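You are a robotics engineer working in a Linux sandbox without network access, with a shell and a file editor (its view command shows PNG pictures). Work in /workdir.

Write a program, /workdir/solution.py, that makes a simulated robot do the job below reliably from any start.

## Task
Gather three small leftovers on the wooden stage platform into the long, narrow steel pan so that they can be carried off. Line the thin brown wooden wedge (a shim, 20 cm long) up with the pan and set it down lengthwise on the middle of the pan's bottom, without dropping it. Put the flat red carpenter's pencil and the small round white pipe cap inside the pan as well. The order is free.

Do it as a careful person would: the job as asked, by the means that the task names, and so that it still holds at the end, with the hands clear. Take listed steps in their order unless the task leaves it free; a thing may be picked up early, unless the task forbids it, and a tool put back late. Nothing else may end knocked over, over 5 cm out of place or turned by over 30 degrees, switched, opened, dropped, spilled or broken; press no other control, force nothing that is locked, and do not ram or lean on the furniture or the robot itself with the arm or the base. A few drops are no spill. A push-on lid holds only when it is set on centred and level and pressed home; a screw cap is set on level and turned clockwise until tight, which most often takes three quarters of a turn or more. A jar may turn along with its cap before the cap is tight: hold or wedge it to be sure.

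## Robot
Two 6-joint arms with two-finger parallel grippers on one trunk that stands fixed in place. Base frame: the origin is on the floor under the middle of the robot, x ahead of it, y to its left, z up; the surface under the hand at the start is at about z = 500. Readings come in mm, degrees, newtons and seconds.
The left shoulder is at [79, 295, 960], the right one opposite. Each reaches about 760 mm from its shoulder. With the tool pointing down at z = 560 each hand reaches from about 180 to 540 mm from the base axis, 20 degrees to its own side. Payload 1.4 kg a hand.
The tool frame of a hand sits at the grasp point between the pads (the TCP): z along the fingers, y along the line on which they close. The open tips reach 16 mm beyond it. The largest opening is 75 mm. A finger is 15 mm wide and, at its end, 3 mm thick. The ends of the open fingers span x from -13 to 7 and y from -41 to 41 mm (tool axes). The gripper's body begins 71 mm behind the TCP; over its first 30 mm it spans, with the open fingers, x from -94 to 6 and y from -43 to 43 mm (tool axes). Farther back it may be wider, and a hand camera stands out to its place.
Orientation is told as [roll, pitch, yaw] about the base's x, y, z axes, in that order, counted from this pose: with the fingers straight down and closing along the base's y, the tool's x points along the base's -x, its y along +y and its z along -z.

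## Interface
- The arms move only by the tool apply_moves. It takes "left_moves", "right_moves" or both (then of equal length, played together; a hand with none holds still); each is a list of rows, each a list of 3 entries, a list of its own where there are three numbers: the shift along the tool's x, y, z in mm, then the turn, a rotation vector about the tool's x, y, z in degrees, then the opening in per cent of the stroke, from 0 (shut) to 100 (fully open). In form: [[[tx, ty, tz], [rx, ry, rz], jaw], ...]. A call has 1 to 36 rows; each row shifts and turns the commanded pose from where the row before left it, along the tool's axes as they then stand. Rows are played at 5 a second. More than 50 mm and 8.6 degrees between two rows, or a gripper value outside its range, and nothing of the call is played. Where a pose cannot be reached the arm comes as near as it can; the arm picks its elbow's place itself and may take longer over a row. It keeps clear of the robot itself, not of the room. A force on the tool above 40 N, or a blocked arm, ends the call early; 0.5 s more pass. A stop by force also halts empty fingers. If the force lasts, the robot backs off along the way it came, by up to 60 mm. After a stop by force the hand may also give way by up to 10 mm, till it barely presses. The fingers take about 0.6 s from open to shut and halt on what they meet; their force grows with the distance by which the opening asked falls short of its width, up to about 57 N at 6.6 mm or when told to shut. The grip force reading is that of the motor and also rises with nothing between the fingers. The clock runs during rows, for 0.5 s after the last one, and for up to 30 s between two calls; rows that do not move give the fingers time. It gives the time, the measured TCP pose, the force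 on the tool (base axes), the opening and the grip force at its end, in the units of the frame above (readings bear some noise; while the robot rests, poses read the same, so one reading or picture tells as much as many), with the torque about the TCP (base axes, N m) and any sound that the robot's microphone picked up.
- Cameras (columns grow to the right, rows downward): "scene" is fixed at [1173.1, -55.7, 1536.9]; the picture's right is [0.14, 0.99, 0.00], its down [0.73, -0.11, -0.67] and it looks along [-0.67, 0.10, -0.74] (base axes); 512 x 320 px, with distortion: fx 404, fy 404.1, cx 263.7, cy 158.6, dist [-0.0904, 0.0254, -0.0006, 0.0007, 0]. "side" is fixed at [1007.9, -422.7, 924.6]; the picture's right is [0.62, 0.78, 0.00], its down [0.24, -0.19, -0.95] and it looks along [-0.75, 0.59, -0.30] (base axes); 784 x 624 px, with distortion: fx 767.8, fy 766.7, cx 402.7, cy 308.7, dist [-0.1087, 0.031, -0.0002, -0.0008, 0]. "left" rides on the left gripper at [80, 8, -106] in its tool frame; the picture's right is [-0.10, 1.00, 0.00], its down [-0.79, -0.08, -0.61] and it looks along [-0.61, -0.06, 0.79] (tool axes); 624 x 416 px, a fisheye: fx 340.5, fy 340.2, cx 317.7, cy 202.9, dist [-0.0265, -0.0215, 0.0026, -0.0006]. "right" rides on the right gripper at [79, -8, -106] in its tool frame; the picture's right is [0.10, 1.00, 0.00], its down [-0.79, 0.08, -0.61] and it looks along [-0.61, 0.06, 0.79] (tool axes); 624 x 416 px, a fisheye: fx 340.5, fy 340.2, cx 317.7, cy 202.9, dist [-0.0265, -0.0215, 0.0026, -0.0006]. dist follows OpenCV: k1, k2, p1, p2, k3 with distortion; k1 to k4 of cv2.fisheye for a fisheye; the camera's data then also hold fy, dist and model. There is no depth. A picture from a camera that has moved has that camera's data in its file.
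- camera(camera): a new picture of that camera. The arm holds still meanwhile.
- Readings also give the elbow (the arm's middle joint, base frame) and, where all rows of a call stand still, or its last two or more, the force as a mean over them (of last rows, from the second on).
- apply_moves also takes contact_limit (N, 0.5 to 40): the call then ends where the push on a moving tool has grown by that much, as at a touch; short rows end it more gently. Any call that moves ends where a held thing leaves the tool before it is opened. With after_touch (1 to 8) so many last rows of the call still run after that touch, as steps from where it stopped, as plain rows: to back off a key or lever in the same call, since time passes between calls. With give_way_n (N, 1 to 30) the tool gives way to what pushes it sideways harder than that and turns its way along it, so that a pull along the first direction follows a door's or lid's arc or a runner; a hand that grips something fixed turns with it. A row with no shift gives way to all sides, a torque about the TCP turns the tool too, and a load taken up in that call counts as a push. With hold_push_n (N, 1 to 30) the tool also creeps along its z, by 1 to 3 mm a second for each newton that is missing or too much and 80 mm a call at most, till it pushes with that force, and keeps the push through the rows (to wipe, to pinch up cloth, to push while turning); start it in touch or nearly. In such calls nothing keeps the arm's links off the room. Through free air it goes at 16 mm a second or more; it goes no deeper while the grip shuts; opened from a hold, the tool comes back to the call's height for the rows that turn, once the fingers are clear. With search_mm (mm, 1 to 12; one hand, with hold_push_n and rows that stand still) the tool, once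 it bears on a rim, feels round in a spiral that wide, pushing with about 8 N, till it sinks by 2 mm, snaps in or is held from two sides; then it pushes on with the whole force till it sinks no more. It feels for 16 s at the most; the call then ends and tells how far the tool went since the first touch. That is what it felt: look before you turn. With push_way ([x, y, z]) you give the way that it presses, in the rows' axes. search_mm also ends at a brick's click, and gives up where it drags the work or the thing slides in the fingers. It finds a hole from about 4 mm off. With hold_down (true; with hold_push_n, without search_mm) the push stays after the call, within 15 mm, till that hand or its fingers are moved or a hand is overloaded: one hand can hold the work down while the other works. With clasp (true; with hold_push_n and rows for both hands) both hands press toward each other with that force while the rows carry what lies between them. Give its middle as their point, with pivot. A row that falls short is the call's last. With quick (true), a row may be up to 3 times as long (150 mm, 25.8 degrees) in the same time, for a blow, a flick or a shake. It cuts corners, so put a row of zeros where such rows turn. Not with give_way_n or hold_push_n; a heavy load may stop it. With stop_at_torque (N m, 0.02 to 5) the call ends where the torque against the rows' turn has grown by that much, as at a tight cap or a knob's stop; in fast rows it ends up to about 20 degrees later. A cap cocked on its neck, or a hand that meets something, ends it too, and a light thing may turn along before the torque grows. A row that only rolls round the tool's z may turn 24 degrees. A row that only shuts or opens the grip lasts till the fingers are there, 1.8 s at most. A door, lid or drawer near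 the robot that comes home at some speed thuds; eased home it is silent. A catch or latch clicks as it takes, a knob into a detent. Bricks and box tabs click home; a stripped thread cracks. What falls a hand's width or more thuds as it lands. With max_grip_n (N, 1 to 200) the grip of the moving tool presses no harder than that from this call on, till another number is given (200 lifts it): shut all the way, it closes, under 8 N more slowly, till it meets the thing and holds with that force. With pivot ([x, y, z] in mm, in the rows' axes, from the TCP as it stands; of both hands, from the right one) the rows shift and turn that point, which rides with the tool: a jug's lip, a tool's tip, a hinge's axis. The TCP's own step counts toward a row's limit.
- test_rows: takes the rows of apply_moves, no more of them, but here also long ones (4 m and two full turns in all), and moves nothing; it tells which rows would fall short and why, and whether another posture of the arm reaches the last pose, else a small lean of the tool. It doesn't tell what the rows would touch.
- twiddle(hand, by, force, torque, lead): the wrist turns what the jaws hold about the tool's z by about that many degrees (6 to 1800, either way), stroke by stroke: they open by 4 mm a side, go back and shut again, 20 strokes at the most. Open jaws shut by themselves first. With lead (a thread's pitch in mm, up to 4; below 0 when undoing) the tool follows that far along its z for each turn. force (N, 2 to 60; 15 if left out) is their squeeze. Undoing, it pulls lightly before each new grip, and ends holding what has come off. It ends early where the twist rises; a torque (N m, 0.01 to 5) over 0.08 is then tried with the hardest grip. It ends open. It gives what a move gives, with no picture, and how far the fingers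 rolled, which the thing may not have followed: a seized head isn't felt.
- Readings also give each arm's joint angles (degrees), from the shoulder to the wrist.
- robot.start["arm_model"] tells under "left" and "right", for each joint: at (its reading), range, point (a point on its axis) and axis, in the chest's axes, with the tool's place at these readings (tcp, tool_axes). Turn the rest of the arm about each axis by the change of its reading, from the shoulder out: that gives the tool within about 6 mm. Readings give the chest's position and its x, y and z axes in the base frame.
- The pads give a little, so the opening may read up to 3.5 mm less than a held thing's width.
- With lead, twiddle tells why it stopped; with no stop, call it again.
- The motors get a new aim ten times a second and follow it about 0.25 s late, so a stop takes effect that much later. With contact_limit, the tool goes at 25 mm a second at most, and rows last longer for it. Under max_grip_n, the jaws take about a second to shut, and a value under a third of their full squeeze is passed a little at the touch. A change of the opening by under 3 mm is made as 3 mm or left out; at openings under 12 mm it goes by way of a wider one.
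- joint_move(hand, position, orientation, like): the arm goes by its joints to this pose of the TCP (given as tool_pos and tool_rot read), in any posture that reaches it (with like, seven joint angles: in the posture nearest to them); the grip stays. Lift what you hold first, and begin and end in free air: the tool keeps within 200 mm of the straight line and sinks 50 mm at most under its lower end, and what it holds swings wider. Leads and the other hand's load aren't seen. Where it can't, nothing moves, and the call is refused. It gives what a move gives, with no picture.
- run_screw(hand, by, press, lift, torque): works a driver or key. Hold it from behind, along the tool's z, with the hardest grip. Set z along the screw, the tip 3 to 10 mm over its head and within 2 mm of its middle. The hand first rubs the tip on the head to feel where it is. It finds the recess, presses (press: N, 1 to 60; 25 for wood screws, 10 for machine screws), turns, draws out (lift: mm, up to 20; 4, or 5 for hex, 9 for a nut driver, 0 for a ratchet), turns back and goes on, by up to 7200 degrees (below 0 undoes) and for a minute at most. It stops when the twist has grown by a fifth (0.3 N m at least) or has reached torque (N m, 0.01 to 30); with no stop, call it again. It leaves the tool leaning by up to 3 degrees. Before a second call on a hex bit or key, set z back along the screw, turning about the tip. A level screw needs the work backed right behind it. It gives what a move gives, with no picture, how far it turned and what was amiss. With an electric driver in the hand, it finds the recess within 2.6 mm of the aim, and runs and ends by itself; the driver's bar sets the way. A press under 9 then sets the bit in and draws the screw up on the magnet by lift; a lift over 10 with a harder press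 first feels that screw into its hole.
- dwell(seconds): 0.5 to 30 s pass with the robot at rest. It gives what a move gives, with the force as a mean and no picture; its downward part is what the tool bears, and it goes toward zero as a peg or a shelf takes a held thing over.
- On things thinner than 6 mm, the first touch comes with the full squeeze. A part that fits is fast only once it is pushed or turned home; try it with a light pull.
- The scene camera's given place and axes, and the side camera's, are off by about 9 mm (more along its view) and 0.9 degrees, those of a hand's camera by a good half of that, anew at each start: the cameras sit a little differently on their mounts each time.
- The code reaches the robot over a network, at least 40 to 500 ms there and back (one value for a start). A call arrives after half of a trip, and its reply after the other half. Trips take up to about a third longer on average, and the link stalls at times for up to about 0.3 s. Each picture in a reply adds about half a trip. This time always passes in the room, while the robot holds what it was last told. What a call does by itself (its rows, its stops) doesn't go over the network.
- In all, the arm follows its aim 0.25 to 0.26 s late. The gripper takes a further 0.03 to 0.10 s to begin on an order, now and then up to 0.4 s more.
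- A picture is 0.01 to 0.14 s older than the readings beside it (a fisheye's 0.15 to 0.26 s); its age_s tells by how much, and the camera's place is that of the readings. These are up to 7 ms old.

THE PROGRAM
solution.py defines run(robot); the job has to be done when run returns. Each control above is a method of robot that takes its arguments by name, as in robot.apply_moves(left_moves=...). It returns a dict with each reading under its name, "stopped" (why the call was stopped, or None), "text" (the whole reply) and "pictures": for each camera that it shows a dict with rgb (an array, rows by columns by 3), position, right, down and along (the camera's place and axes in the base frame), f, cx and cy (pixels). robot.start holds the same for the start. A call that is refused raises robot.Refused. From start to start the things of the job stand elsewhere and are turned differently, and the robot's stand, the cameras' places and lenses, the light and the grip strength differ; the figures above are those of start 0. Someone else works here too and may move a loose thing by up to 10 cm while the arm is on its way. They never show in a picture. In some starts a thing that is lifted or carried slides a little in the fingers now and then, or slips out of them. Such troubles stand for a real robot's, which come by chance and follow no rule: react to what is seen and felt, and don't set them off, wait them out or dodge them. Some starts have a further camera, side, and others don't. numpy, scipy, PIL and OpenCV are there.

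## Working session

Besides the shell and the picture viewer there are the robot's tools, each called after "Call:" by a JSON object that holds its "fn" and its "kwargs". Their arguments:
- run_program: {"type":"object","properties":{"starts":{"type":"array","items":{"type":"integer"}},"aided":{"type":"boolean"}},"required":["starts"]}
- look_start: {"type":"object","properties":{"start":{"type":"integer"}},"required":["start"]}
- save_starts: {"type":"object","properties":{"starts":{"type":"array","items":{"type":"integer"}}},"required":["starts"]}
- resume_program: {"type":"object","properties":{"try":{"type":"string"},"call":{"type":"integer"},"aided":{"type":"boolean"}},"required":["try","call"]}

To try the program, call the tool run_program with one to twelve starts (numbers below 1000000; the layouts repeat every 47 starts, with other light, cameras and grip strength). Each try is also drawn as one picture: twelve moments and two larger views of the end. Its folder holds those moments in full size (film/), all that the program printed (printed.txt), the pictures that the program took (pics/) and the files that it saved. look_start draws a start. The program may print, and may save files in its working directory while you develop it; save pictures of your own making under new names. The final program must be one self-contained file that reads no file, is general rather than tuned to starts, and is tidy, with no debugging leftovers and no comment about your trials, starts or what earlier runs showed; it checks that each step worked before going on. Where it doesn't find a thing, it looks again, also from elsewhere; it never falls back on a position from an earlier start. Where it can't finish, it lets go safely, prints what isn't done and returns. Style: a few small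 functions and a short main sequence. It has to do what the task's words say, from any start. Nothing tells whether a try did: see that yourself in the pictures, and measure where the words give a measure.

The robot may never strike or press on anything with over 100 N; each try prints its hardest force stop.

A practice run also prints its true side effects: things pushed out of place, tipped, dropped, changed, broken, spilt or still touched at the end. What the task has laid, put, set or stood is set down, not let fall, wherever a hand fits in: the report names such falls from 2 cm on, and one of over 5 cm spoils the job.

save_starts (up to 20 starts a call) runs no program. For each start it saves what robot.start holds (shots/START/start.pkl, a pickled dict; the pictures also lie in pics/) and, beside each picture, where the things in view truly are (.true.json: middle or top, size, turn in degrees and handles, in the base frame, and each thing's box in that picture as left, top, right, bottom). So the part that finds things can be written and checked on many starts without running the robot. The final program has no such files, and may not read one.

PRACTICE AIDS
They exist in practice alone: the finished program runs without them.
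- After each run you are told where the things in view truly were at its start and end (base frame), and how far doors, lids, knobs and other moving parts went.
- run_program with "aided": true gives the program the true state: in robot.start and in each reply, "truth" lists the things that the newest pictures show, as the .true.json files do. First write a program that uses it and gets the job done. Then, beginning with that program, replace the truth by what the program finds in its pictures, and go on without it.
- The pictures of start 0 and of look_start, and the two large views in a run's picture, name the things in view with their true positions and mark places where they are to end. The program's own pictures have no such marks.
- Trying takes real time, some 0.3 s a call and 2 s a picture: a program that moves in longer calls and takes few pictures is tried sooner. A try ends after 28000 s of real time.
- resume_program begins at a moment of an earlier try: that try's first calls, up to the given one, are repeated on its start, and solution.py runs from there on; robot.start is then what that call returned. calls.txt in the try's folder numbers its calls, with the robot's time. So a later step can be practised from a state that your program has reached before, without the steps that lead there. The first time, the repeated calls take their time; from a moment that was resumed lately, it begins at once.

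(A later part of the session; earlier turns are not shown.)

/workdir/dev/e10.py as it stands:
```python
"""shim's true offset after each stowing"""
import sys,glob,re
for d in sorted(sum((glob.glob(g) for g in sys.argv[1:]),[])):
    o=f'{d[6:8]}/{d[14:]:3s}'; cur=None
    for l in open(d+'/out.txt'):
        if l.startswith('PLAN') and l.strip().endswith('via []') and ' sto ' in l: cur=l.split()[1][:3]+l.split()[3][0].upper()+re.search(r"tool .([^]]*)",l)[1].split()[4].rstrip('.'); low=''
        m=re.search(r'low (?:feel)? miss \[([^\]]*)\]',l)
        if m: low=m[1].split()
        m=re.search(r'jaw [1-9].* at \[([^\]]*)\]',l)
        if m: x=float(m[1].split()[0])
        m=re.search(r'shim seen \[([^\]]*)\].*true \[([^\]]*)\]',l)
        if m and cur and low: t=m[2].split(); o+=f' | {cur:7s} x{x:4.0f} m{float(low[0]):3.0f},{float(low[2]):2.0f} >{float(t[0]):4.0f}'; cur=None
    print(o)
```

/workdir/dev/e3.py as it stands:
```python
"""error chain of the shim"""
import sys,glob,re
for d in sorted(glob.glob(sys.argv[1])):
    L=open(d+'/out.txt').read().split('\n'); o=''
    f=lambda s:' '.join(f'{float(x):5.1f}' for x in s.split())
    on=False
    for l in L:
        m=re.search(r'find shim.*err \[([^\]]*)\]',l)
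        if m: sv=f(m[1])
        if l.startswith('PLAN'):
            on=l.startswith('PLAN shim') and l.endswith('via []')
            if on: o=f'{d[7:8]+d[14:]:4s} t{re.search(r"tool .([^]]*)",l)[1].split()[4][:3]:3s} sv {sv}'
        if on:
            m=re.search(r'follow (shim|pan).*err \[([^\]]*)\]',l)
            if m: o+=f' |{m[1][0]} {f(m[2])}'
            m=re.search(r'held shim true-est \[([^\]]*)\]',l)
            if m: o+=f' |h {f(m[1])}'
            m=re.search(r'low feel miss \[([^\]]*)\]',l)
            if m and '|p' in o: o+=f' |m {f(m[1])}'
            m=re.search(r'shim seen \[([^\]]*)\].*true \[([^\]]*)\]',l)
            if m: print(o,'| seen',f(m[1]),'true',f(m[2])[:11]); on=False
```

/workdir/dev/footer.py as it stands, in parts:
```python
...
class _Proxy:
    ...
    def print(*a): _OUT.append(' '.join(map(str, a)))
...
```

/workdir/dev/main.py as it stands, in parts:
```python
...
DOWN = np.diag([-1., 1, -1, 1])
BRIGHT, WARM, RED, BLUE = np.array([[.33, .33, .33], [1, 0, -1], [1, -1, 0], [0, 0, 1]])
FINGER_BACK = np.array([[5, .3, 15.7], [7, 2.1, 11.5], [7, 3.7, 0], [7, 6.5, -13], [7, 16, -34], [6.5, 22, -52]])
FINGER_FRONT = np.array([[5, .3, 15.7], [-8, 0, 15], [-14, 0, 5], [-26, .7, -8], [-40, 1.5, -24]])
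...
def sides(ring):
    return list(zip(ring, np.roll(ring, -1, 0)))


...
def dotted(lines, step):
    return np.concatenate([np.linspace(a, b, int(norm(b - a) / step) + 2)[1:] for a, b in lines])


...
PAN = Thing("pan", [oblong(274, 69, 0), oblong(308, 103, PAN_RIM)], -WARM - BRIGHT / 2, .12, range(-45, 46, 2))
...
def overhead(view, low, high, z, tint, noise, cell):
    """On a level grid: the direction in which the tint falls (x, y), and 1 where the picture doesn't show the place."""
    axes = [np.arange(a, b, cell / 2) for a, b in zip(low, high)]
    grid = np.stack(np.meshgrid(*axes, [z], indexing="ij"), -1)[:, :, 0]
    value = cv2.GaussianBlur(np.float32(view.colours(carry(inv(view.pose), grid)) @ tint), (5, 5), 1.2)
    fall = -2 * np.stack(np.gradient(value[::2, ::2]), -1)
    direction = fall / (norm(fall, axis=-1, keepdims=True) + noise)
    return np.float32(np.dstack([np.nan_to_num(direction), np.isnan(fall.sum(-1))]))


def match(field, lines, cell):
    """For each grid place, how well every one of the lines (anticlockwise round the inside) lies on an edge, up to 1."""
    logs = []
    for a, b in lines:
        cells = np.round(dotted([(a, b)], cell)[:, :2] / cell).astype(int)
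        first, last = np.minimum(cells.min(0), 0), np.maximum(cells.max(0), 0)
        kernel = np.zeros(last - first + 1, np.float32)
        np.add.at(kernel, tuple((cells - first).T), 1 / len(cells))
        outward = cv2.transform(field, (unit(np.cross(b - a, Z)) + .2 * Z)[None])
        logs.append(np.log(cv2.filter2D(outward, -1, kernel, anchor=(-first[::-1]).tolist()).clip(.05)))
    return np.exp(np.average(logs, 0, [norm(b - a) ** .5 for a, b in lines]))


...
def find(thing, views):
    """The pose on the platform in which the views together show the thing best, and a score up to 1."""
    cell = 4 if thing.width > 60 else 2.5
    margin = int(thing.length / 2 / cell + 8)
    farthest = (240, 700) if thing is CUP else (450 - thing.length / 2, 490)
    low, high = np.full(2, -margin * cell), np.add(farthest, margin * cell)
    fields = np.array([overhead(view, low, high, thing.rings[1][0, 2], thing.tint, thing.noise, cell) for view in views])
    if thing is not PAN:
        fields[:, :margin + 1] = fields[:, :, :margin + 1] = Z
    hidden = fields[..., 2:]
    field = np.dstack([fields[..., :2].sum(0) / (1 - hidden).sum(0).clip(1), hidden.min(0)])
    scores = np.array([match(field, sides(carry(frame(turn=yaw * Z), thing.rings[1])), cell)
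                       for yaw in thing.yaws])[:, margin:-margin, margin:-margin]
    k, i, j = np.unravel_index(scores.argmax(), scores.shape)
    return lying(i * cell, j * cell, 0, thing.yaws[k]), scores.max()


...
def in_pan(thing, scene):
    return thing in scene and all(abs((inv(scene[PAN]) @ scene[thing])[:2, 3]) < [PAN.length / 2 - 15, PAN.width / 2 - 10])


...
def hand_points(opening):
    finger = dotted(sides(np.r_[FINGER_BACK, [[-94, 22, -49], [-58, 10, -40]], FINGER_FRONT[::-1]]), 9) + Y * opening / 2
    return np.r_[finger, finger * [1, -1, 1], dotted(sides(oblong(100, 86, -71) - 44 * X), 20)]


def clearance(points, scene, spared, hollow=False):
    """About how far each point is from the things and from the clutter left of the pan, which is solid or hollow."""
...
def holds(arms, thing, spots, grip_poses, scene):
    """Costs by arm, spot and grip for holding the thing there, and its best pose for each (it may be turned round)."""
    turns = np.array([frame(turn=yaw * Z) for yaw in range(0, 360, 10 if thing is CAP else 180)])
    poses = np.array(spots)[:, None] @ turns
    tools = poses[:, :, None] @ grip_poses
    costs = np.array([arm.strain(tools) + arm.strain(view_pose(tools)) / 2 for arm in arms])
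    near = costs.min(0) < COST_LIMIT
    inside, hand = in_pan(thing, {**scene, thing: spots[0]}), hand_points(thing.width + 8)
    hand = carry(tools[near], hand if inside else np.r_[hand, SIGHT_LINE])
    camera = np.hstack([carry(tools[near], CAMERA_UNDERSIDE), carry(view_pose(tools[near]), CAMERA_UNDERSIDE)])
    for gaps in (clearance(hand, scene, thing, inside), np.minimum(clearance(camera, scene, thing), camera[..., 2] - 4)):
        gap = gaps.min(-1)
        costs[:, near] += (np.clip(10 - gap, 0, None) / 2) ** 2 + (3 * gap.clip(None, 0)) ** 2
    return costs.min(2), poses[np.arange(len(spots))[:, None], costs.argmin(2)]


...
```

```bash
cd /workdir; cat dev/l.sh dev/t.sh; python dev/e10.py 'runs/025_*'; python dev/e3.py 'runs/025_*' 2>&1 | tail -30
```

```text
#!/bin/sh
# l.sh start from to [v] : compact log
d=$(ls -d /workdir/runs/*_start$1 | tail -1); [ -d "$1" ] && d=$1
awk -v a=$2 -v b=$3 -v v="$4" '{ if (match($0,/\[[0-9]+\]/)) n=substr($0,RSTART+1,RLENGTH-2)+0; if (n>=a && n<=b && (v!="" || $2!="to")) print }' $d/out.txt | sed -E 's/ st \[.*//; s/ +/ /g; s/\[ /[/g; s/\. / /g; s/ lag \[[^]]*\]//' | cut -c1-130
#!/bin/sh
# t.sh start pattern before [after] : log lines round the first match
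d=$(ls -d /workdir/runs/*_start$1 | tail -1); [ -d "$1" ] && d=$1
grep -m${5:-1} -B$3 -A${4:-0} -- "$2" $d/out.txt | sed -E 's/ st \[.*//; s/ +/ /g; s/\[ /[/g; s/\. / /g; s/ \]/]/g' | cut -c1-150
25/47  | shiL-20 x 163 m  7, 3 >  -7 | capL-20 x  93 m  1,-0 >  -7 | penL-10 x  68 m -1,-1 >  -7 | penL-10 x 213 m  3, 1 >  -8
25/48  | shiL-20 x 136 m  9, 2 >   8 | capR-35 x  80 m  1, 0 >   8 | penL-20 x 108 m -0,-0 >   8 | penL-20 x 190 m  3, 3 >  10
25/49  | shiL-10 x 123 m  3, 4 >  -5 | capL-15 x 226 m  2, 1 >  -5 | penL0   x  99 m  2, 9 >  -5
25/50  | shiL-20 x 156 m  2, 4 >   0 | capR-25 x  89 m  2, 0 >   0 | penL-5  x 214 m  2, 2 >   0
25/51  | shiL-10 x  86 m  1, 2 >  -2 | capR-30 x  18 m  4, 2 >  -2 | penL-10 x 143 m  3, 1 >  -2
25/52  | shiL-5  x 124 m  2, 4 >   2 | capL-15 x 209 m -1,-1 >   2 | penL0   x  85 m  0, 1 >   2
25/53  | shiL-20 x 109 m  4, 4 >   4 | capL-15 x 215 m -0,-1 >  -2 | penL0   x  89 m  1, 2 >  -2
25/54  | shiL-15 x 137 m  4, 3 >  -5 | capL-25 x  57 m -2,-5 >  -5 | penL-15 x 184 m  1, 1 >  -5
25/55  | shiL-10 x 158 m  5, 5 >   2 | capL-20 x  91 m -1, 0 >   2 | penL-20 x 219 m  4, 3 >   1
25/56  | shiL-10 x 104 m  2, 5 >  -2 | capR-25 x  20 m  2, 1 >  -2 | penL-15 x 147 m -0, 0 >  -2
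25/57  | shiL-5  x 112 m  1, 4 >   2 | capR-35 x  31 m -0,-0 >   2 | penL-20 x 154 m  2, 0 >   2
25/58  | shiL-10 x 159 m  4, 2 >  -4 | capL-20 x  88 m -1, 0 >  -4 | penL-20 x 216 m  2, 2 >  -4
547  t-20 sv  -1.6   1.2 |s  -2.7  -3.4 |s   7.3  -3.0 |h   3.9   2.5  -2.4 |p  -1.8   2.1 |m   7.2  -2.4   3.3 | seen   7.9   0.1 true  -7.0   0.0
548  t-20 sv  -1.7  -0.1 |s  -3.8  -1.7 |s  -2.0  -1.9 |h   5.2   1.3  -1.3 |p   0.9  -2.0 |m   9.0  -4.2   2.4 | seen   7.8  -1.0 true   8.0  -0.6
549  t-10 sv   0.2  -1.2 |s  -0.8  -0.3 |s   1.2  -0.3 |h   4.8  -2.1  -2.8 |p  -2.9  -1.4 |m   3.1  -0.2   3.9 | seen   5.8  -1.2 true  -5.1  -0.4
550  t-20 sv   1.5   2.2 |s  -3.3   1.3 |s   8.2   1.8 |h   2.9  -2.6  -2.0 |p  -1.6  -2.1 |m   1.7  -1.0   3.6 | seen   0.3  -1.4 true   0.0   0.0
551  t-10 sv   1.5  -4.6 |s   2.3  -3.0 |s   5.2  -4.4 |h   1.9  -6.0  -2.0 |p   0.3   5.5 |m   0.8  -0.4   2.1 | seen  -3.0  -3.0 true  -2.0  -0.3
552  t-5. sv   1.5  -4.8 |s   1.6  -2.4 |s   3.1  -3.8 |h   3.1  -6.4  -1.4 |p  -1.8  -5.5 |m   1.8  -0.8   3.7 | seen  -2.9  -1.5 true   2.0   1.1
553  t-20 sv   1.3   0.3 |s   2.4   1.0 |s   3.0   1.3 |h   1.7   1.6  -2.3 |p   3.8  -1.4 |m   3.9  -1.0   4.1 | seen   2.7   0.6 true   4.0   0.1
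554  t-15 sv  -1.7   0.1 |s  -3.8   0.0 |s   7.3   0.4 |h   4.5  -4.9  -1.8 |p  -1.0  -5.0 |m   4.3  -1.3   3.2 | seen   4.9  -2.6 true  -5.0   2.0
555  t-10 sv   0.9  -0.9 |s  -3.2  -8.7 |s  -2.5  -7.9 |h   1.5  -4.2  -3.2 |p  -0.4  -3.1 |m   4.8  -1.7   5.3 | seen  -2.8  -1.4 true   2.0   1.0
556  t-10 sv   2.7   0.2 |s   2.0  -0.1 |s   2.4  -0.1 |h   3.8  -1.1  -2.7 |p   0.0   0.8 |m   2.1   0.4   4.8 | seen  -2.5   1.9 true  -1.5   1.7
557  t-5. sv   1.6  -2.1 |s   3.8  -1.7 |s   3.0  -3.3 |h   6.7  -5.3  -2.0 |p  -0.3   4.7 |m   0.8  -0.8   3.7 | seen   2.9  -0.4 true   2.5  -1.4
558  t-10 sv   0.1  -0.7 |s  -3.3  -1.4 |s   5.5  -1.2 |h   4.8  -6.0  -1.4 |p  -1.0  -5.0 |m   3.8  -1.8   2.0 | seen   3.9  -2.1 true  -4.0   0.0
```

```bash
cd /workdir; grep -v '^    \[' runs/025_start54/out.txt | cut -c1-200 | head -150
```

```text
[4] look right at [ 38.2 127.5 345.4   2.2   6.2  -0.7] st [  -0.6   -0.4   -0.4   -1.1   -1.5    0.4  362.3 -267.3  500.3] t 6.0
[7] look left at [120.9 397.4 348.7  -1.4  13.  -92.7] st [   0.3   -0.3    0.7    1.6    1.    -2.5  344.1 -273.2  499.5] t 12.2
[9] look left at [ 47.4 400.4 332.6   1.6  10.6  -1.5] st [   0.7   -0.2    0.7    1.8    1.3   -2.4  343.1 -273.9  499.5] t 16.2
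  [9] find pan [180. 400.] y-1 sc 0.66 err [-3.2  0. ] -1.0 tz 39
  [9] find cup [ 96. 572.] y0 sc 0.81 err [ 1.4 -1.6] 20.0 tz 80
  [9] find shim [145.  202.5] y104 sc 0.71 err [-0.7 -0.6] 0.0 tz 4
  [9] find cap [232.5 267.5] y0 sc 0.70 err [ 0.2 -0.5] 0.0 tz 18
  [9] find pencil [240.   47.5] y159 sc 0.66 err [ 1.4 -0.6] 0.0 tz 4
PLAN shim sto left tool [148.  190.3  14.6   0.  -45.  -75.8] grip [14.3  0.  14.6] via [array([140., 240., 150.])]
[12] look left at [126.4 315.3 131.8   1.8 -44.9 -75.9] st [   0.1   -0.2    0.7    2.1    1.5   -2.7  343.6 -272.9  499.7] t 26.5
  [12] follow shim d [9.8 0.3] 0.1 sc 0.69 err [ 7.4 -0.4] 0.3 tz 4
  [16] low  miss [2.7 0.4 2.4] [-0.2 -0.1  0. ] F [2.5, -1.1, 0.4]
[17] look left at [150.7 180.9  54.1   0.2 -44.9 -75.9] st [  -0.     0.     0.8    2.1    1.4   -3.1  343.4 -272.9  499.7] t 33.6
  [17] follow shim d [4.1 0.9] 0.4 sc 0.65 err [11.4  0.5] 0.7 tz 4
  [17] find shim [162.5 140. ] y106 sc 0.50 err [64.2  1.3] 2.0 tz 4
bring: the shim has been moved
[21] look right at [ 29.4  87.9 333.    0.2   7.1   0.3] st [  -0.7   -0.4   -0.4   -1.2   -1.8    0.3  362.6 -267.4  500.3] t 43.9
[24] look left at [108.3 348.2 341.    1.3  10.5 -88.7] st [  -0.    -0.2    0.4    1.9    1.    -2.9  344.2 -271.8  499.4] t 50.1
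[26] look left at [ 32.6 360.7 321.3   1.5  10.1  -1.3] st [   0.2   -0.1    0.5    2.     1.3   -3.   344.1 -271.7  499.2] t 53.9
  [26] find pan [152. 472.] y-1 sc 0.57 err [-3.2 -3. ] -1.0 tz 39
  [26] find cup [ 96. 572.] y0 sc 0.72 err [ 1.4 -1.6] 20.0 tz 80
  [26] find shim [145.  202.5] y104 sc 0.72 err [-0.7 -0.6] 0.0 tz 4
  [26] find cap [232.5 270. ] y0 sc 0.73 err [ 0.1 -3. ] 0.0 tz 18
  [26] find pencil [240.   47.5] y159 sc 0.65 err [ 1.4 -0.6] 0.0 tz 4
PLAN shim sto left tool [143.4 208.3  14.6   0.  -45.  -75.8] grip [-5.7  0.  14.6] via [array([100., 240., 120.])]
[29] look left at [120.  329.8 132.1   1.5 -45.3 -75.8] st [  -0.1   -0.1    0.5    2.2    1.4   -2.9  344.  -271.9  499.2] t 63.8
  [29] follow shim d [8.1 0.6] 0.1 sc 0.65 err [ 7.1 -0.2] 0.2 tz 4
  [33] low  miss [1.9 2.1 1.2] [-0.4 -0.2  0. ] F [-4.7, 3.1, 3.9]
[34] look left at [146.6 200.5  52.8   0.3 -45.  -75.9] st [  -0.2    0.2    0.6    2.2    1.3   -3.1  343.8 -271.8  499.2] t 71.0
  [34] follow shim d [4.  0.7] 0.5 sc 0.63 err [11.2  0.5] 0.7 tz 4
  [34] find shim [152.5 175. ] y104 sc 0.53 err [27.8  0. ] 0.0 tz 4
  [38] low feel miss [3.6 1.1 1.4] [ 0.3  0.4 -0.9] F [-1.4, 1.8, 6.6]
  [39] jaw 0 -> 32.9 22.1N at [151.9 196.2  15.6   0.4 -45.6 -75.1] F [-3.2, 3.2, 6.2]
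[42] look left at [ 96.7 241.3 133.5  -0.1 -44.3 -60.5] st [  -0.2    0.2    0.7    2.2    1.4   -3.3  343.8 -271.8  499.2] t 85.0
  [42] held shim true-est [-4.   0.2 -2.4] -0.5 {'tilt': 0, 'foot_top_z': [615.0, 624.0]}
  [49] low feel miss [9.4 1.8 2.8] [-0.2 -1.2  0.4] F [-2.8, 3.1, 5.4]
  [50] jaw 41.9 -> 41.9 0.0N at [106.1 233.7  16.7   0.5 -46.1 -60.6] F [-2.0, 2.2, 6.6]
[54] look right at [ 28.2  86.4 333.4   0.    7.1   0.2] st [  -0.8   -0.4   -0.4   -1.2   -1.8    0.2  362.6 -267.2  500.3] t 106.0
[57] look left at [109.2 345.4 340.2   1.7  10.5 -89. ] st [  -0.1   -0.2    0.4    2.     1.    -2.9  344.3 -271.2  499.3] t 112.2
[59] look left at [ 31.2 362.8 322.1   1.7  10.4  -1.1] st [   0.2   -0.1    0.4    2.1    1.3   -3.   344.2 -271.2  499.2] t 116.1
  [59] find pan [152. 472.] y-1 sc 0.56 err [-3.2 -3. ] -1.0 tz 39
  [59] find cup [ 96. 572.] y0 sc 0.73 err [ 1.4 -1.6] 20.0 tz 80
  [59] find shim [100.  237.5] y120 sc 0.64 err [-1.7  0.1] -1.0 tz 4
  [59] find cap [232.5 270. ] y0 sc 0.72 err [ 0.1 -3. ] 0.0 tz 18
  [59] find pencil [240.   47.5] y159 sc 0.64 err [ 1.4 -0.6] 0.0 tz 4
PLAN shim sto left tool [ 88.4 253.7  16.5   0.  -15.  -59. ] grip [-22.1   0.   16.5] via []
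[62] look left at [ 55.3 321.2 133.3   1.1 -15.7 -58.4] st [  -0.2   -0.     0.5    2.2    1.5   -3.1  344.3 -271.1  499.2] t 125.4
  [62] follow shim d [-4.3  1.5] -0.3 sc 0.52 err [-3.8  0. ] -0.3 tz 4
  [66] low  miss [3.9 0.3 0.4] [ 0.  -0.3 -0. ] F [-5.3, 5.0, 4.2]
[67] look left at [ 88.9 256.3  56.2  -0.1 -15.1 -59.4] st [  -0.2   -0.     0.6    2.3    1.5   -3.3  344.3 -271.1  499.1] t 131.7
  [67] follow shim d [11.1  0.4] 0.3 sc 0.56 err [7.3 0.4] -0.0 tz 4
  [67] find shim [105. 230.] y120 sc 0.58 err [7.3 0.6] -1.0 tz 4
  [71] low feel miss [ 1.6 -0.1  3. ] [ 0.2  0.5 -0.1] F [-6.1, 4.5, 7.4]
  [72] jaw 0 -> 33.1 22.1N at [ 93.3 254.   19.1   0.5 -15.5 -59. ] F [-2.0, 2.6, 5.5]
[75] look left at [123.  466.5 140.8  -1.  -14.4  -0.7] st [  -0.1   -0.3    0.7    2.2    1.1   -3.2  344.3 -270.9  499.1] t 146.9
  [75] held shim true-est [ 4.5 -4.9 -1.8] -0.1 {'tilt': 1, 'foot_top_z': [619.0, 630.0]}
  [75] follow pan d [0.8 1. ] 0.1 sc 0.79 err [-1. -5.] -0.5 tz 39
  [82] low feel miss [ 4.3 -1.3  3.2] [ 0. -0.  0.] F [-4.3, 0.9, 6.3]
  [83] jaw 42.0 -> 42.0 0.0N at [136.6 471.4  24.   -0.4 -16.   -0.4] F [-1.5, 0.7, 4.0]
[87] look right at [ 28.   88.4 333.9   0.1   7.    0.5] st [  -0.9   -0.3   -0.4   -1.4   -1.9    0.1  362.8 -267.1  500.3] t 166.8
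[90] look left at [108.1 349.3 336.7   0.9  10.8 -88.7] st [  -0.    -0.3    0.6    1.8    1.    -2.9  344.2 -270.7  499.1] t 173.0
[92] look left at [ 30.9 361.7 320.7   1.8  10.3  -1.1] st [   0.2   -0.1    0.6    1.9    1.3   -3.   344.2 -270.7  499. ] t 176.9
  [92] find pan [152. 472.] y-1 sc 0.54 err [-3.2 -3. ] -1.0 tz 39
  [92] find cup [ 96. 572.] y0 sc 0.73 err [ 1.4 -1.6] 20.0 tz 80
  [92] find shim [155. 470.] y178 sc 0.69 err [1.2 3. ] -1.0 tz 8
  [92] find cap [232.5 267.5] y0 sc 0.72 err [ 0.2 -0.5] 0.0 tz 18
  [92] find pencil [240.   47.5] y159 sc 0.65 err [ 1.4 -0.6] 0.0 tz 4
  shim seen [ 4.9 -2.6] -0.6 true [-5.  2.  8.] -1.0
PLAN cap sto left tool [229.  271.1  27.6   0.  -45.  -30. ] grip [-5.7  0.  27.6] via [array([ 60., 160.,   0.])]
[95] look left at [125.  338.9 141.8   0.7 -45.  -29.6] st [  -0.1    0.1    0.5    2.2    1.4   -3.1  344.4 -270.5  499. ] t 186.8
  [95] follow cap d [-0.8  1.1] -0.0 sc 0.64 err [-1.1 -2.6] 0.0 tz 18
  [99] low  miss [ 3.2 -1.4  2.5] [ 0.1 -0.2  0.1] F [-4.0, 3.6, 4.7]
[100] look left at [231.2 271.1  69.1  -0.1 -45.1 -30.5] st [  -0.3    0.1    0.6    2.3    1.1   -3.5  344.  -270.5  499.5] t 193.7
  [100] follow cap d [-0.   1.2] 0.0 sc 0.46 err [-1.7 -3.6] 0.0 tz 18
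  [103] low  miss [ 1.4 -0.7 -0.3] [-0.1 -0.6  0.1] F [-5.0, 3.1, 4.9]
  [104] jaw 0 -> 51.0 24.0N at [229.1 272.5  25.7  -0.2 -45.  -29.6] F [-2.3, 2.4, 3.1]
[107] look left at [ 64.1 166.  153.8   0.4 -44.9 -99.6] st [  -0.4    0.2    0.7    2.3    1.1   -3.4  344.  -270.5  499.5] t 206.0
  [107] held cap true-est [2.6 0.9 0.9] 0.0 {'tilt': 0, 'foot_top_z': [627.0, 664.0]}
  [114] low feel miss [ 5.7  4.  -2.1] [-0.3 -0.7  0.7] F [-4.1, 3.1, 6.7]
  [115] jaw 60.0 -> 60.1 0.0N at [  60.8  161.7   19.6    0.6  -45.6 -100.7] F [-2.3, 1.9, 3.6]
[119] look right at [ 30.2  89.5 332.4  -0.1   6.9   0.7] st [  -1.    -0.3   -0.3   -1.5   -1.9   -0.1  362.8 -267.1  500.3] t 228.1
[122] look left at [110.3 347.5 340.    1.5  10.9 -88.7] st [  -0.1   -0.4    0.4    2.1    1.1   -2.9  344.1 -270.5  499.7] t 234.4
[124] look left at [ 31.3 361.8 321.4   1.5  10.   -1.3] st [   0.2   -0.1    0.4    2.2    1.4   -3.1  344.  -270.5  499.6] t 238.3
  [124] find pan [152. 472.] y-1 sc 0.55 err [-3.2 -3. ] -1.0 tz 39
  [124] find cup [ 96. 572.] y0 sc 0.72 err [ 1.4 -1.6] 20.0 tz 80
  [124] find shim [155. 470.] y178 sc 0.68 err [1.2 3. ] -1.0 tz 8
  [124] find cap [ 50.  157.5] y0 sc 0.79 err [0.8 0.4] 0.0 tz 18
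  [124] find pencil [240.   47.5] y159 sc 0.65 err [ 1.4 -0.6] 0.0 tz 4
  shim seen [ 5.3 -2.8] -0.6 true [-5.  2.  8.] -1.0
PLAN cap sto left tool [ 48.3 160.3  29.3   0.  -25.  -60. ] grip [-3.4  0.  29.3] via []
[127] look left at [  7.6 243.4 144.3   1.  -25.  -59.3] st [  -0.2    0.1    0.5    2.4    1.6   -3.2  344.1 -270.4  499.6] t 248.3
  [127] follow cap d [ 2.1 -0.1] -0.0 sc 0.71 err [-1.4  0.5] 0.0 tz 18
  [131] low  miss [ 1.9 -0.8  0.3] [-0.1 -0.2  0.1] F [-0.8, 0.4, 0.8]
[132] look left at [ 49.6 157.2  68.1   0.  -25.2 -60.3] st [  -0.3    0.3    0.5    2.2    1.3   -3.5  344.  -270.3  499.7] t 255.0
  [132] follow cap d [0.1 0.5] -0.0 sc 0.50 err [-1.5 -0. ] 0.0 tz 18
  [135] low  miss [ 3.4 -0.7  1. ] [ 0.  -0.5  0.1] F [-3.2, 5.1, 4.4]
  [136] jaw 0 -> 51.0 24.3N at [ 51.  155.4  30.   -0.  -25.4 -59.9] F [-4.9, 4.1, 4.3]
[139] look left at [ 60.7 468.2 159.6  -0.4 -24.1  69.6] st [  -0.4    0.1    0.4    2.1    1.    -3.4  344.1 -270.4  499.6] t 268.4
  [139] held cap true-est [-8.  -4.2  0.6] 0.0 {'tilt': 2, 'foot_top_z': [630.0, 668.0]}
  [139] follow pan d [-1.2  4.3] -0.0 sc 0.74 err [ 0.6 -8.7] -0.5 tz 39
set_down: the hand is held up
[149] look right at [ 43.6 127.1 344.4  -0.1   7.1   0.4] st [  -1.1   -0.4   -0.3   -1.4   -1.7   -0.2  362.9 -267.2  500.4] t 284.9
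[152] look left at [122.6 389.3 351.8   1.5  10.6 -89. ] st [  -0.2   -0.3    0.2    2.     0.9   -3.2  344.2 -270.3  499.7] t 291.3
  [152] held cap true-est [ 2.5 -2.1 -0.2] 0.0 {'tilt': 36, 'foot_top_z': [811.0, 872.0]}
[154] look left at [ 48.1 399.5 332.5   2.   10.1  -1.2] st [   0.1   -0.1    0.2    2.2    1.3   -3.   344.1 -270.2  499.7] t 295.2
  [154] held cap true-est [-0.5 -4.  -0.5] 0.0 {'tilt': 36, 'foot_top_z': [793.0, 853.0]}
  [154] find pan [152. 472.] y1 sc 0.48 err [-3.2 -3. ] 1.0 tz 39
  [154] find cup [ 96. 572.] y0 sc 0.80 err [ 2.  -0.3] 21.0 tz 80
[157] look left at [ 63.9 474.4 162.3  -0.8 -24.5  69.8] st [  -0.1   -0.     0.2    2.4    1.    -2.9  344.1 -270.2  499.7] t 301.8
  [157] held cap true-est [-4.3 -3.5 -0.1] 0.0 {'tilt': 1, 'foot_top_z': [632.0, 670.0]}
  [157] follow pan d [-1.3  0.5] 0.1 sc 0.73 err [ 0.8 -4.5] -0.4 tz 39
  [163] low  miss [-1.5  3.4 -4.8] [-0.3  0.1  0.5] F [-1.5, 0.0, 2.3]
  [164] jaw 60.0 -> 60.1 0.0N at [ 56.6 473.7  38.6   0.5 -24.8  69. ] F [-2.0, 0.6, 3.0]
[168] look right at [ 30.2  89.  332.4   0.3   7.    0.4] st [  -1.1   -0.3   -0.2   -1.5   -2.    -0.3  362.9 -267.3  500.4] t 320.0
[171] look left at [107.1 348.3 339.7   1.4  11.1 -89.7] st [   0.1   -0.1    0.1    2.2    1.1   -2.8  344.2 -270.2  499.7] t 326.2
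[173] look left at [ 32.2 360.9 322.8   1.7  10.1  -1.5] st [   0.2   -0.1    0.1    2.4    1.4   -2.9  344.1 -270.2  499.7] t 330.2
  [173] find pan [152. 472.] y-1 sc 0.52 err [-3.2 -3. ] -1.0 tz 39
  [173] find cup [ 96. 572.] y0 sc 0.72 err [ 2.9 -0.1] 19.0 tz 80
  [173] find shim [185. 470.] y178 sc 0.49 err [31.2  3.5] -1.0 tz 8
  [173] find cap [372.5  37.5] y0 sc 0.28 err [265.9 466.2] 0.0 tz 24
  [173] find pencil [240.   47.5] y159 sc 0.64 err [ 1.4 -0.6] 0.0 tz 4
  shim seen [ 6.7 -2.9] -0.7 true [-5.  2.  8.] -1.0
PLAN pencil sto right tool [234.8  49.9  15.7  -0.  -35.  -21.3] grip [-4.6  0.  15.7] via [array([100., 280.,   0.])]
[176] look right at [131.7  87.6 131.4  -0.5 -34.9 -20.1] st [  -1.3   -0.3    0.1   -1.3   -2.    -1.1  362.9 -270.1  500.4] t 340.3
  [176] follow pencil d [-0.3 -1.1] 0.2 sc 0.74 err [2.9 0.1] -0.1 tz 4
  [180] low  miss [2.6 1.8 0.9] [-0.3 -0.2  0.1] F [-5.6, -1.1, 4.0]
[181] look right at [236.8  54.   56.1   0.5 -34.8 -21.2] st [  -0.8   -0.8    0.9   -1.2   -2.1   -0.6  360.  -269.4  501.4] t 347.1
  [181] follow pencil d [3.1 0.5] 0.1 sc 0.75 err [-0.2 -0.3] 0.0 tz 4
  [181] find pencil [245.  45.] y159 sc 0.59 err [-4.2 -0.1] 0.0 tz 4
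  [185] low feel miss [ 1.7 -0.   3.7] [ 0.3  0.4 -0. ] F [-7.2, -1.4, 9.3]
  [186] jaw 0 -> 13.1 23.9N at [239.5  50.5  19.4   0.4 -35.5 -21.2] F [-5.3, -1.3, 6.7]
[189] look right at [102.3 276.1 140.6  -0.3 -35.2  -0.1] st [  -1.    -0.9    1.1   -1.2   -1.9   -1.   359.5 -269.8  501.5] t 362.6
  [189] held pencil true-est [-6.6 -4.1 -5.6] 0.3 {'tilt': 0, 'foot_top_z': [619.0, 626.0]}
  [196] low feel miss [4.9 3.6 5.2] [-0.5 -0.6  0.2] F [-3.3, -3.4, 7.0]
  [197] jaw 22.0 -> 22.0 0.1N at [105.  285.3  21.9   0.9 -35.7  -0.2] F [0.0, 1.0, 0.8]
[201] look right at [ 36.3  88.2 338.    0.1   5.7  -0.4] st [  -1.5   -1.1    0.8   -1.7   -2.    -0.7  359.5 -270.3  501.3] t 383.6
[204] look left at [106.6 347.8 336.4   1.2  10.7 -88.9] st [   0.3   -0.1    0.1    2.1    1.2   -2.6  344.1 -270.3  499.7] t 389.9
[206] look left at [ 31.5 361.8 322.5   1.4  10.1  -1.6] st [   0.4    0.     0.2    2.3    1.4   -2.8  344.1 -270.3  499.7] t 393.8
  [206] find pan [152. 472.] y-1 sc 0.52 err [-3.2 -3. ] -1.0 tz 39
  [206] find cup [ 96. 572.] y0 sc 0.72 err [ 2.9 -0.1] 19.0 tz 80
  [206] find shim [187.5 470. ] y178 sc 0.48 err [33.7  3.6] -1.0 tz 8
  [206] find cap [372.5 335. ] y0 sc 0.28 err [ -5.9 345.2] 0.0 tz 24
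  [206] find pencil [102.5 272.5] y0 sc 0.67 err [ 2.2 -0.4] -1.0 tz 4
  shim seen [ 6.7 -2.9] -0.7 true [-5.  2.  8.] -1.0
PLAN pencil sto left tool [100.3 273.8  16.5   0.  -15.    0.6] grip [-2.1  0.  16.5] via []
[209] look left at [ 30.1 275.8 131.7  -0.1 -15.4   0.6] st [  -0.     0.3    0.     2.8    1.4   -3.   344.2 -270.1  499.8] t 404.1
  [209] follow pencil d [-1.  -0.1] 0.1 sc 0.74 err [ 3.4 -1.6] -0.4 tz 4
  [213] low  miss [ 0.8 -1.8 -0.6] [ 0.1 -0.1  0.2] F [-4.7, 3.4, 3.6]
[214] look left at [100.  271.4  56.6  -0.1 -15.    0.2] st [  -0.     0.2    0.     2.9    1.3   -3.2  344.1 -270.1  499.8] t 410.4
  [214] follow pencil d [2.8 0.8] -0.0 sc 0.77 err [ 0.5 -2.4] -0.4 tz 4
```

```bash
cd /workdir; python - <<'EOF'
import ast,re,collections
s=open('dev/main.py').read(); t=ast.parse(s)
loads=collections.Counter(n.id for n in ast.walk(t) if isinstance(n,ast.Name) and isinstance(n.ctx,ast.Load))
attrs=collections.Counter(n.attr for n in ast.walk(t) if isinstance(n,ast.Attribute) and isinstance(n.ctx,ast.Load))
for n in t.body:
    if isinstance(n,(ast.FunctionDef,ast.ClassDef)) and not loads[n.name]: print('unused',n.name)
    if isinstance(n,ast.ClassDef):
        for m in n.body:
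            if isinstance(m,ast.FunctionDef) and not attrs[m.name] and m.name!='__init__': print('unused method',m.name)
    if isinstance(n,ast.Assign):
        for x in ast.walk(n.targets[0]):
            if isinstance(x,ast.Name) and not loads[x.id]: print('unused const',x.id)
    if isinstance(n,(ast.Import,ast.ImportFrom)):
        for a in n.names:
            if not loads[a.asname or a.name]: print('unused import',a.name)
for f in ast.walk(t):
    if isinstance(f,ast.FunctionDef):
        l={n.id for n in ast.walk(f) if isinstance(n,ast.Name) and isinstance(n.ctx,ast.Load)}
        for a in f.args.args:
            if a.arg not in l and a.arg!='self': print('unused arg',f.name,a.arg)
        for n in ast.walk(f):
            if isinstance(n,ast.Name) and isinstance(n.ctx,ast.Store) and n.id not in l and n.id!='_': print('unused var',f.name,n.id)
print('longest line',max(map(len,s.splitlines())))
print([ (i+1,len(l)) for i,l in enumerate(s.splitlines()) if len(l)>120])
print(re.findall(r'truth|open\(|pickle|import os|sleep',s))
EOF
grep -n '#' dev/main.py
```

```text
unused const BLUE
unused run
longest line 123
[(270, 121), (306, 121), (494, 123), (509, 121), (545, 121)]
[]
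20:CREEP = 6.0  # how far the soft arm slides outward as it feels for the ground
36:# Geometry
107:# Outlines: each sample is a point, the step along the edge, a point on its inner side, and the tint that is
108:# stronger there (weights of log red, green and blue).
167:# Pictures
340:# Arms
491:# Planning
611:# The job
```

```bash
cd /workdir; cat > /tmp/e.py <<'EOF'
p='dev/main.py'; s=open(p).read()
def sub(a,b):
    global s
    assert s.count(a)==1,(a,s.count(a)); s=s.replace(a,b)
sub('''BRIGHT, WARM, RED, BLUE = np.array([[.33, .33, .33], [1, 0, -1], [1, -1, 0], [0, 0, 1]])''',
    '''BRIGHT, WARM, RED = np.array([[.33, .33, .33], [1, 0, -1], [1, -1, 0]])''')
sub('''for each grid place''' if 0 else '''"""For each grid place, how well every one of the lines (anticlockwise round the inside) lies on an edge, up to 1."""''',
    '''"""For each grid place, how well all the lines (anticlockwise round the inside) lie on edges, up to 1."""''')
sub('''"""On a level grid: the direction in which the tint falls (x, y), and 1 where the picture doesn't show the place."""''',
    '''"""On a level grid: the direction in which the tint falls (x, y), and 1 where the place is hidden."""''')
sub('''    fields = np.array([overhead(view, low, high, thing.rings[1][0, 2], thing.tint, thing.noise, cell) for view in views])
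''','''    top = thing.rings[1][0, 2]
    fields = np.array([overhead(view, low, high, top, thing.tint, thing.noise, cell) for view in views])
''')
sub('''    return thing in scene and all(abs((inv(scene[PAN]) @ scene[thing])[:2, 3]) < [PAN.length / 2 - 15, PAN.width / 2 - 10])
''','''    limits = PAN.length / 2 - 15, PAN.width / 2 - 10
    return thing in scene and all(abs((inv(scene[PAN]) @ scene[thing])[:2, 3]) < limits)
''')
sub('''    finger = dotted(sides(np.r_[FINGER_BACK, [[-94, 22, -49], [-58, 10, -40]], FINGER_FRONT[::-1]]), 9) + Y * opening / 2
''','''    root = [[-94, 22, -49], [-58, 10, -40]]
    finger = dotted(sides(np.r_[FINGER_BACK, root, FINGER_FRONT[::-1]]), 9) + Y * opening / 2
''')
sub('''    for gaps in (clearance(hand, scene, thing, inside), np.minimum(clearance(camera, scene, thing), camera[..., 2] - 4)):
''','''    camera_gaps = np.minimum(clearance(camera, scene, thing), camera[..., 2] - 4)
    for gaps in (clearance(hand, scene, thing, inside), camera_gaps):
''')
open(p,'w').write(s)
EOF
python /tmp/e.py; cp dev/main.py solution.py; python -c "import solution; print(max(map(len,open('solution.py').read().splitlines())))"; diff dev/main_v4.py solution.py | head -80
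```

```text
120
23c23
< BRIGHT, WARM, RED, BLUE = np.array([[.33, .33, .33], [1, 0, -1], [1, -1, 0], [0, 0, 1]])
---
> BRIGHT, WARM, RED = np.array([[.33, .33, .33], [1, 0, -1], [1, -1, 0]])
260c260
<     """On a level grid: the direction in which the tint falls (x, y), and 1 where the picture doesn't show the place."""
---
>     """On a level grid: the direction in which the tint falls (x, y), and 1 where the place is hidden."""
270c270
<     """For each grid place, how well every one of the lines (anticlockwise round the inside) lies on an edge, up to 1."""
---
>     """For each grid place, how well all the lines (anticlockwise round the inside) lie on edges, up to 1."""
306c306,307
<     fields = np.array([overhead(view, low, high, thing.rings[1][0, 2], thing.tint, thing.noise, cell) for view in views])
---
>     top = thing.rings[1][0, 2]
>     fields = np.array([overhead(view, low, high, top, thing.tint, thing.noise, cell) for view in views])
494c495,496
<     return thing in scene and all(abs((inv(scene[PAN]) @ scene[thing])[:2, 3]) < [PAN.length / 2 - 15, PAN.width / 2 - 10])
---
>     limits = PAN.length / 2 - 15, PAN.width / 2 - 10
>     return thing in scene and all(abs((inv(scene[PAN]) @ scene[thing])[:2, 3]) < limits)
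509c511,512
<     finger = dotted(sides(np.r_[FINGER_BACK, [[-94, 22, -49], [-58, 10, -40]], FINGER_FRONT[::-1]]), 9) + Y * opening / 2
---
>     root = [[-94, 22, -49], [-58, 10, -40]]
>     finger = dotted(sides(np.r_[FINGER_BACK, root, FINGER_FRONT[::-1]]), 9) + Y * opening / 2
545c548,549
<     for gaps in (clearance(hand, scene, thing, inside), np.minimum(clearance(camera, scene, thing), camera[..., 2] - 4)):
---
>     camera_gaps = np.minimum(clearance(camera, scene, thing), camera[..., 2] - 4)
>     for gaps in (clearance(hand, scene, thing, inside), camera_gaps):
555c559
<     spots = [scene[PAN] @ frame((end * (88 if thing is CAP else 38), 0, PAN_FLOOR + 5)) for end in (-1, 1)]
---
>     spots = [scene[PAN] @ frame((x, 0, PAN_FLOOR + 5)) for x in ((-88, 88) if thing is CAP else (-43, 33))]
734c738
<     """Sets the load down as planned. If that fails it looks again, and in the end it puts the load back."""
---
>     """Sets the load down as planned; if that fails, it looks again."""
739,740d742
<     if arm.load:
<         put_back(arm, scene)
774c776,777
<         if not worked(survey, arms, scene, THINGS, misses.total()):
---
>         hands_free = all(worked(put_back, arm, scene) for arm in arms if arm.load)
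>         if not (hands_free and worked(survey, arms, scene, THINGS, misses.total())):
779c782
<         if thing is None or not rounds_left or any(arm.load for arm in arms):
---
>         if thing is None or not rounds_left:
```

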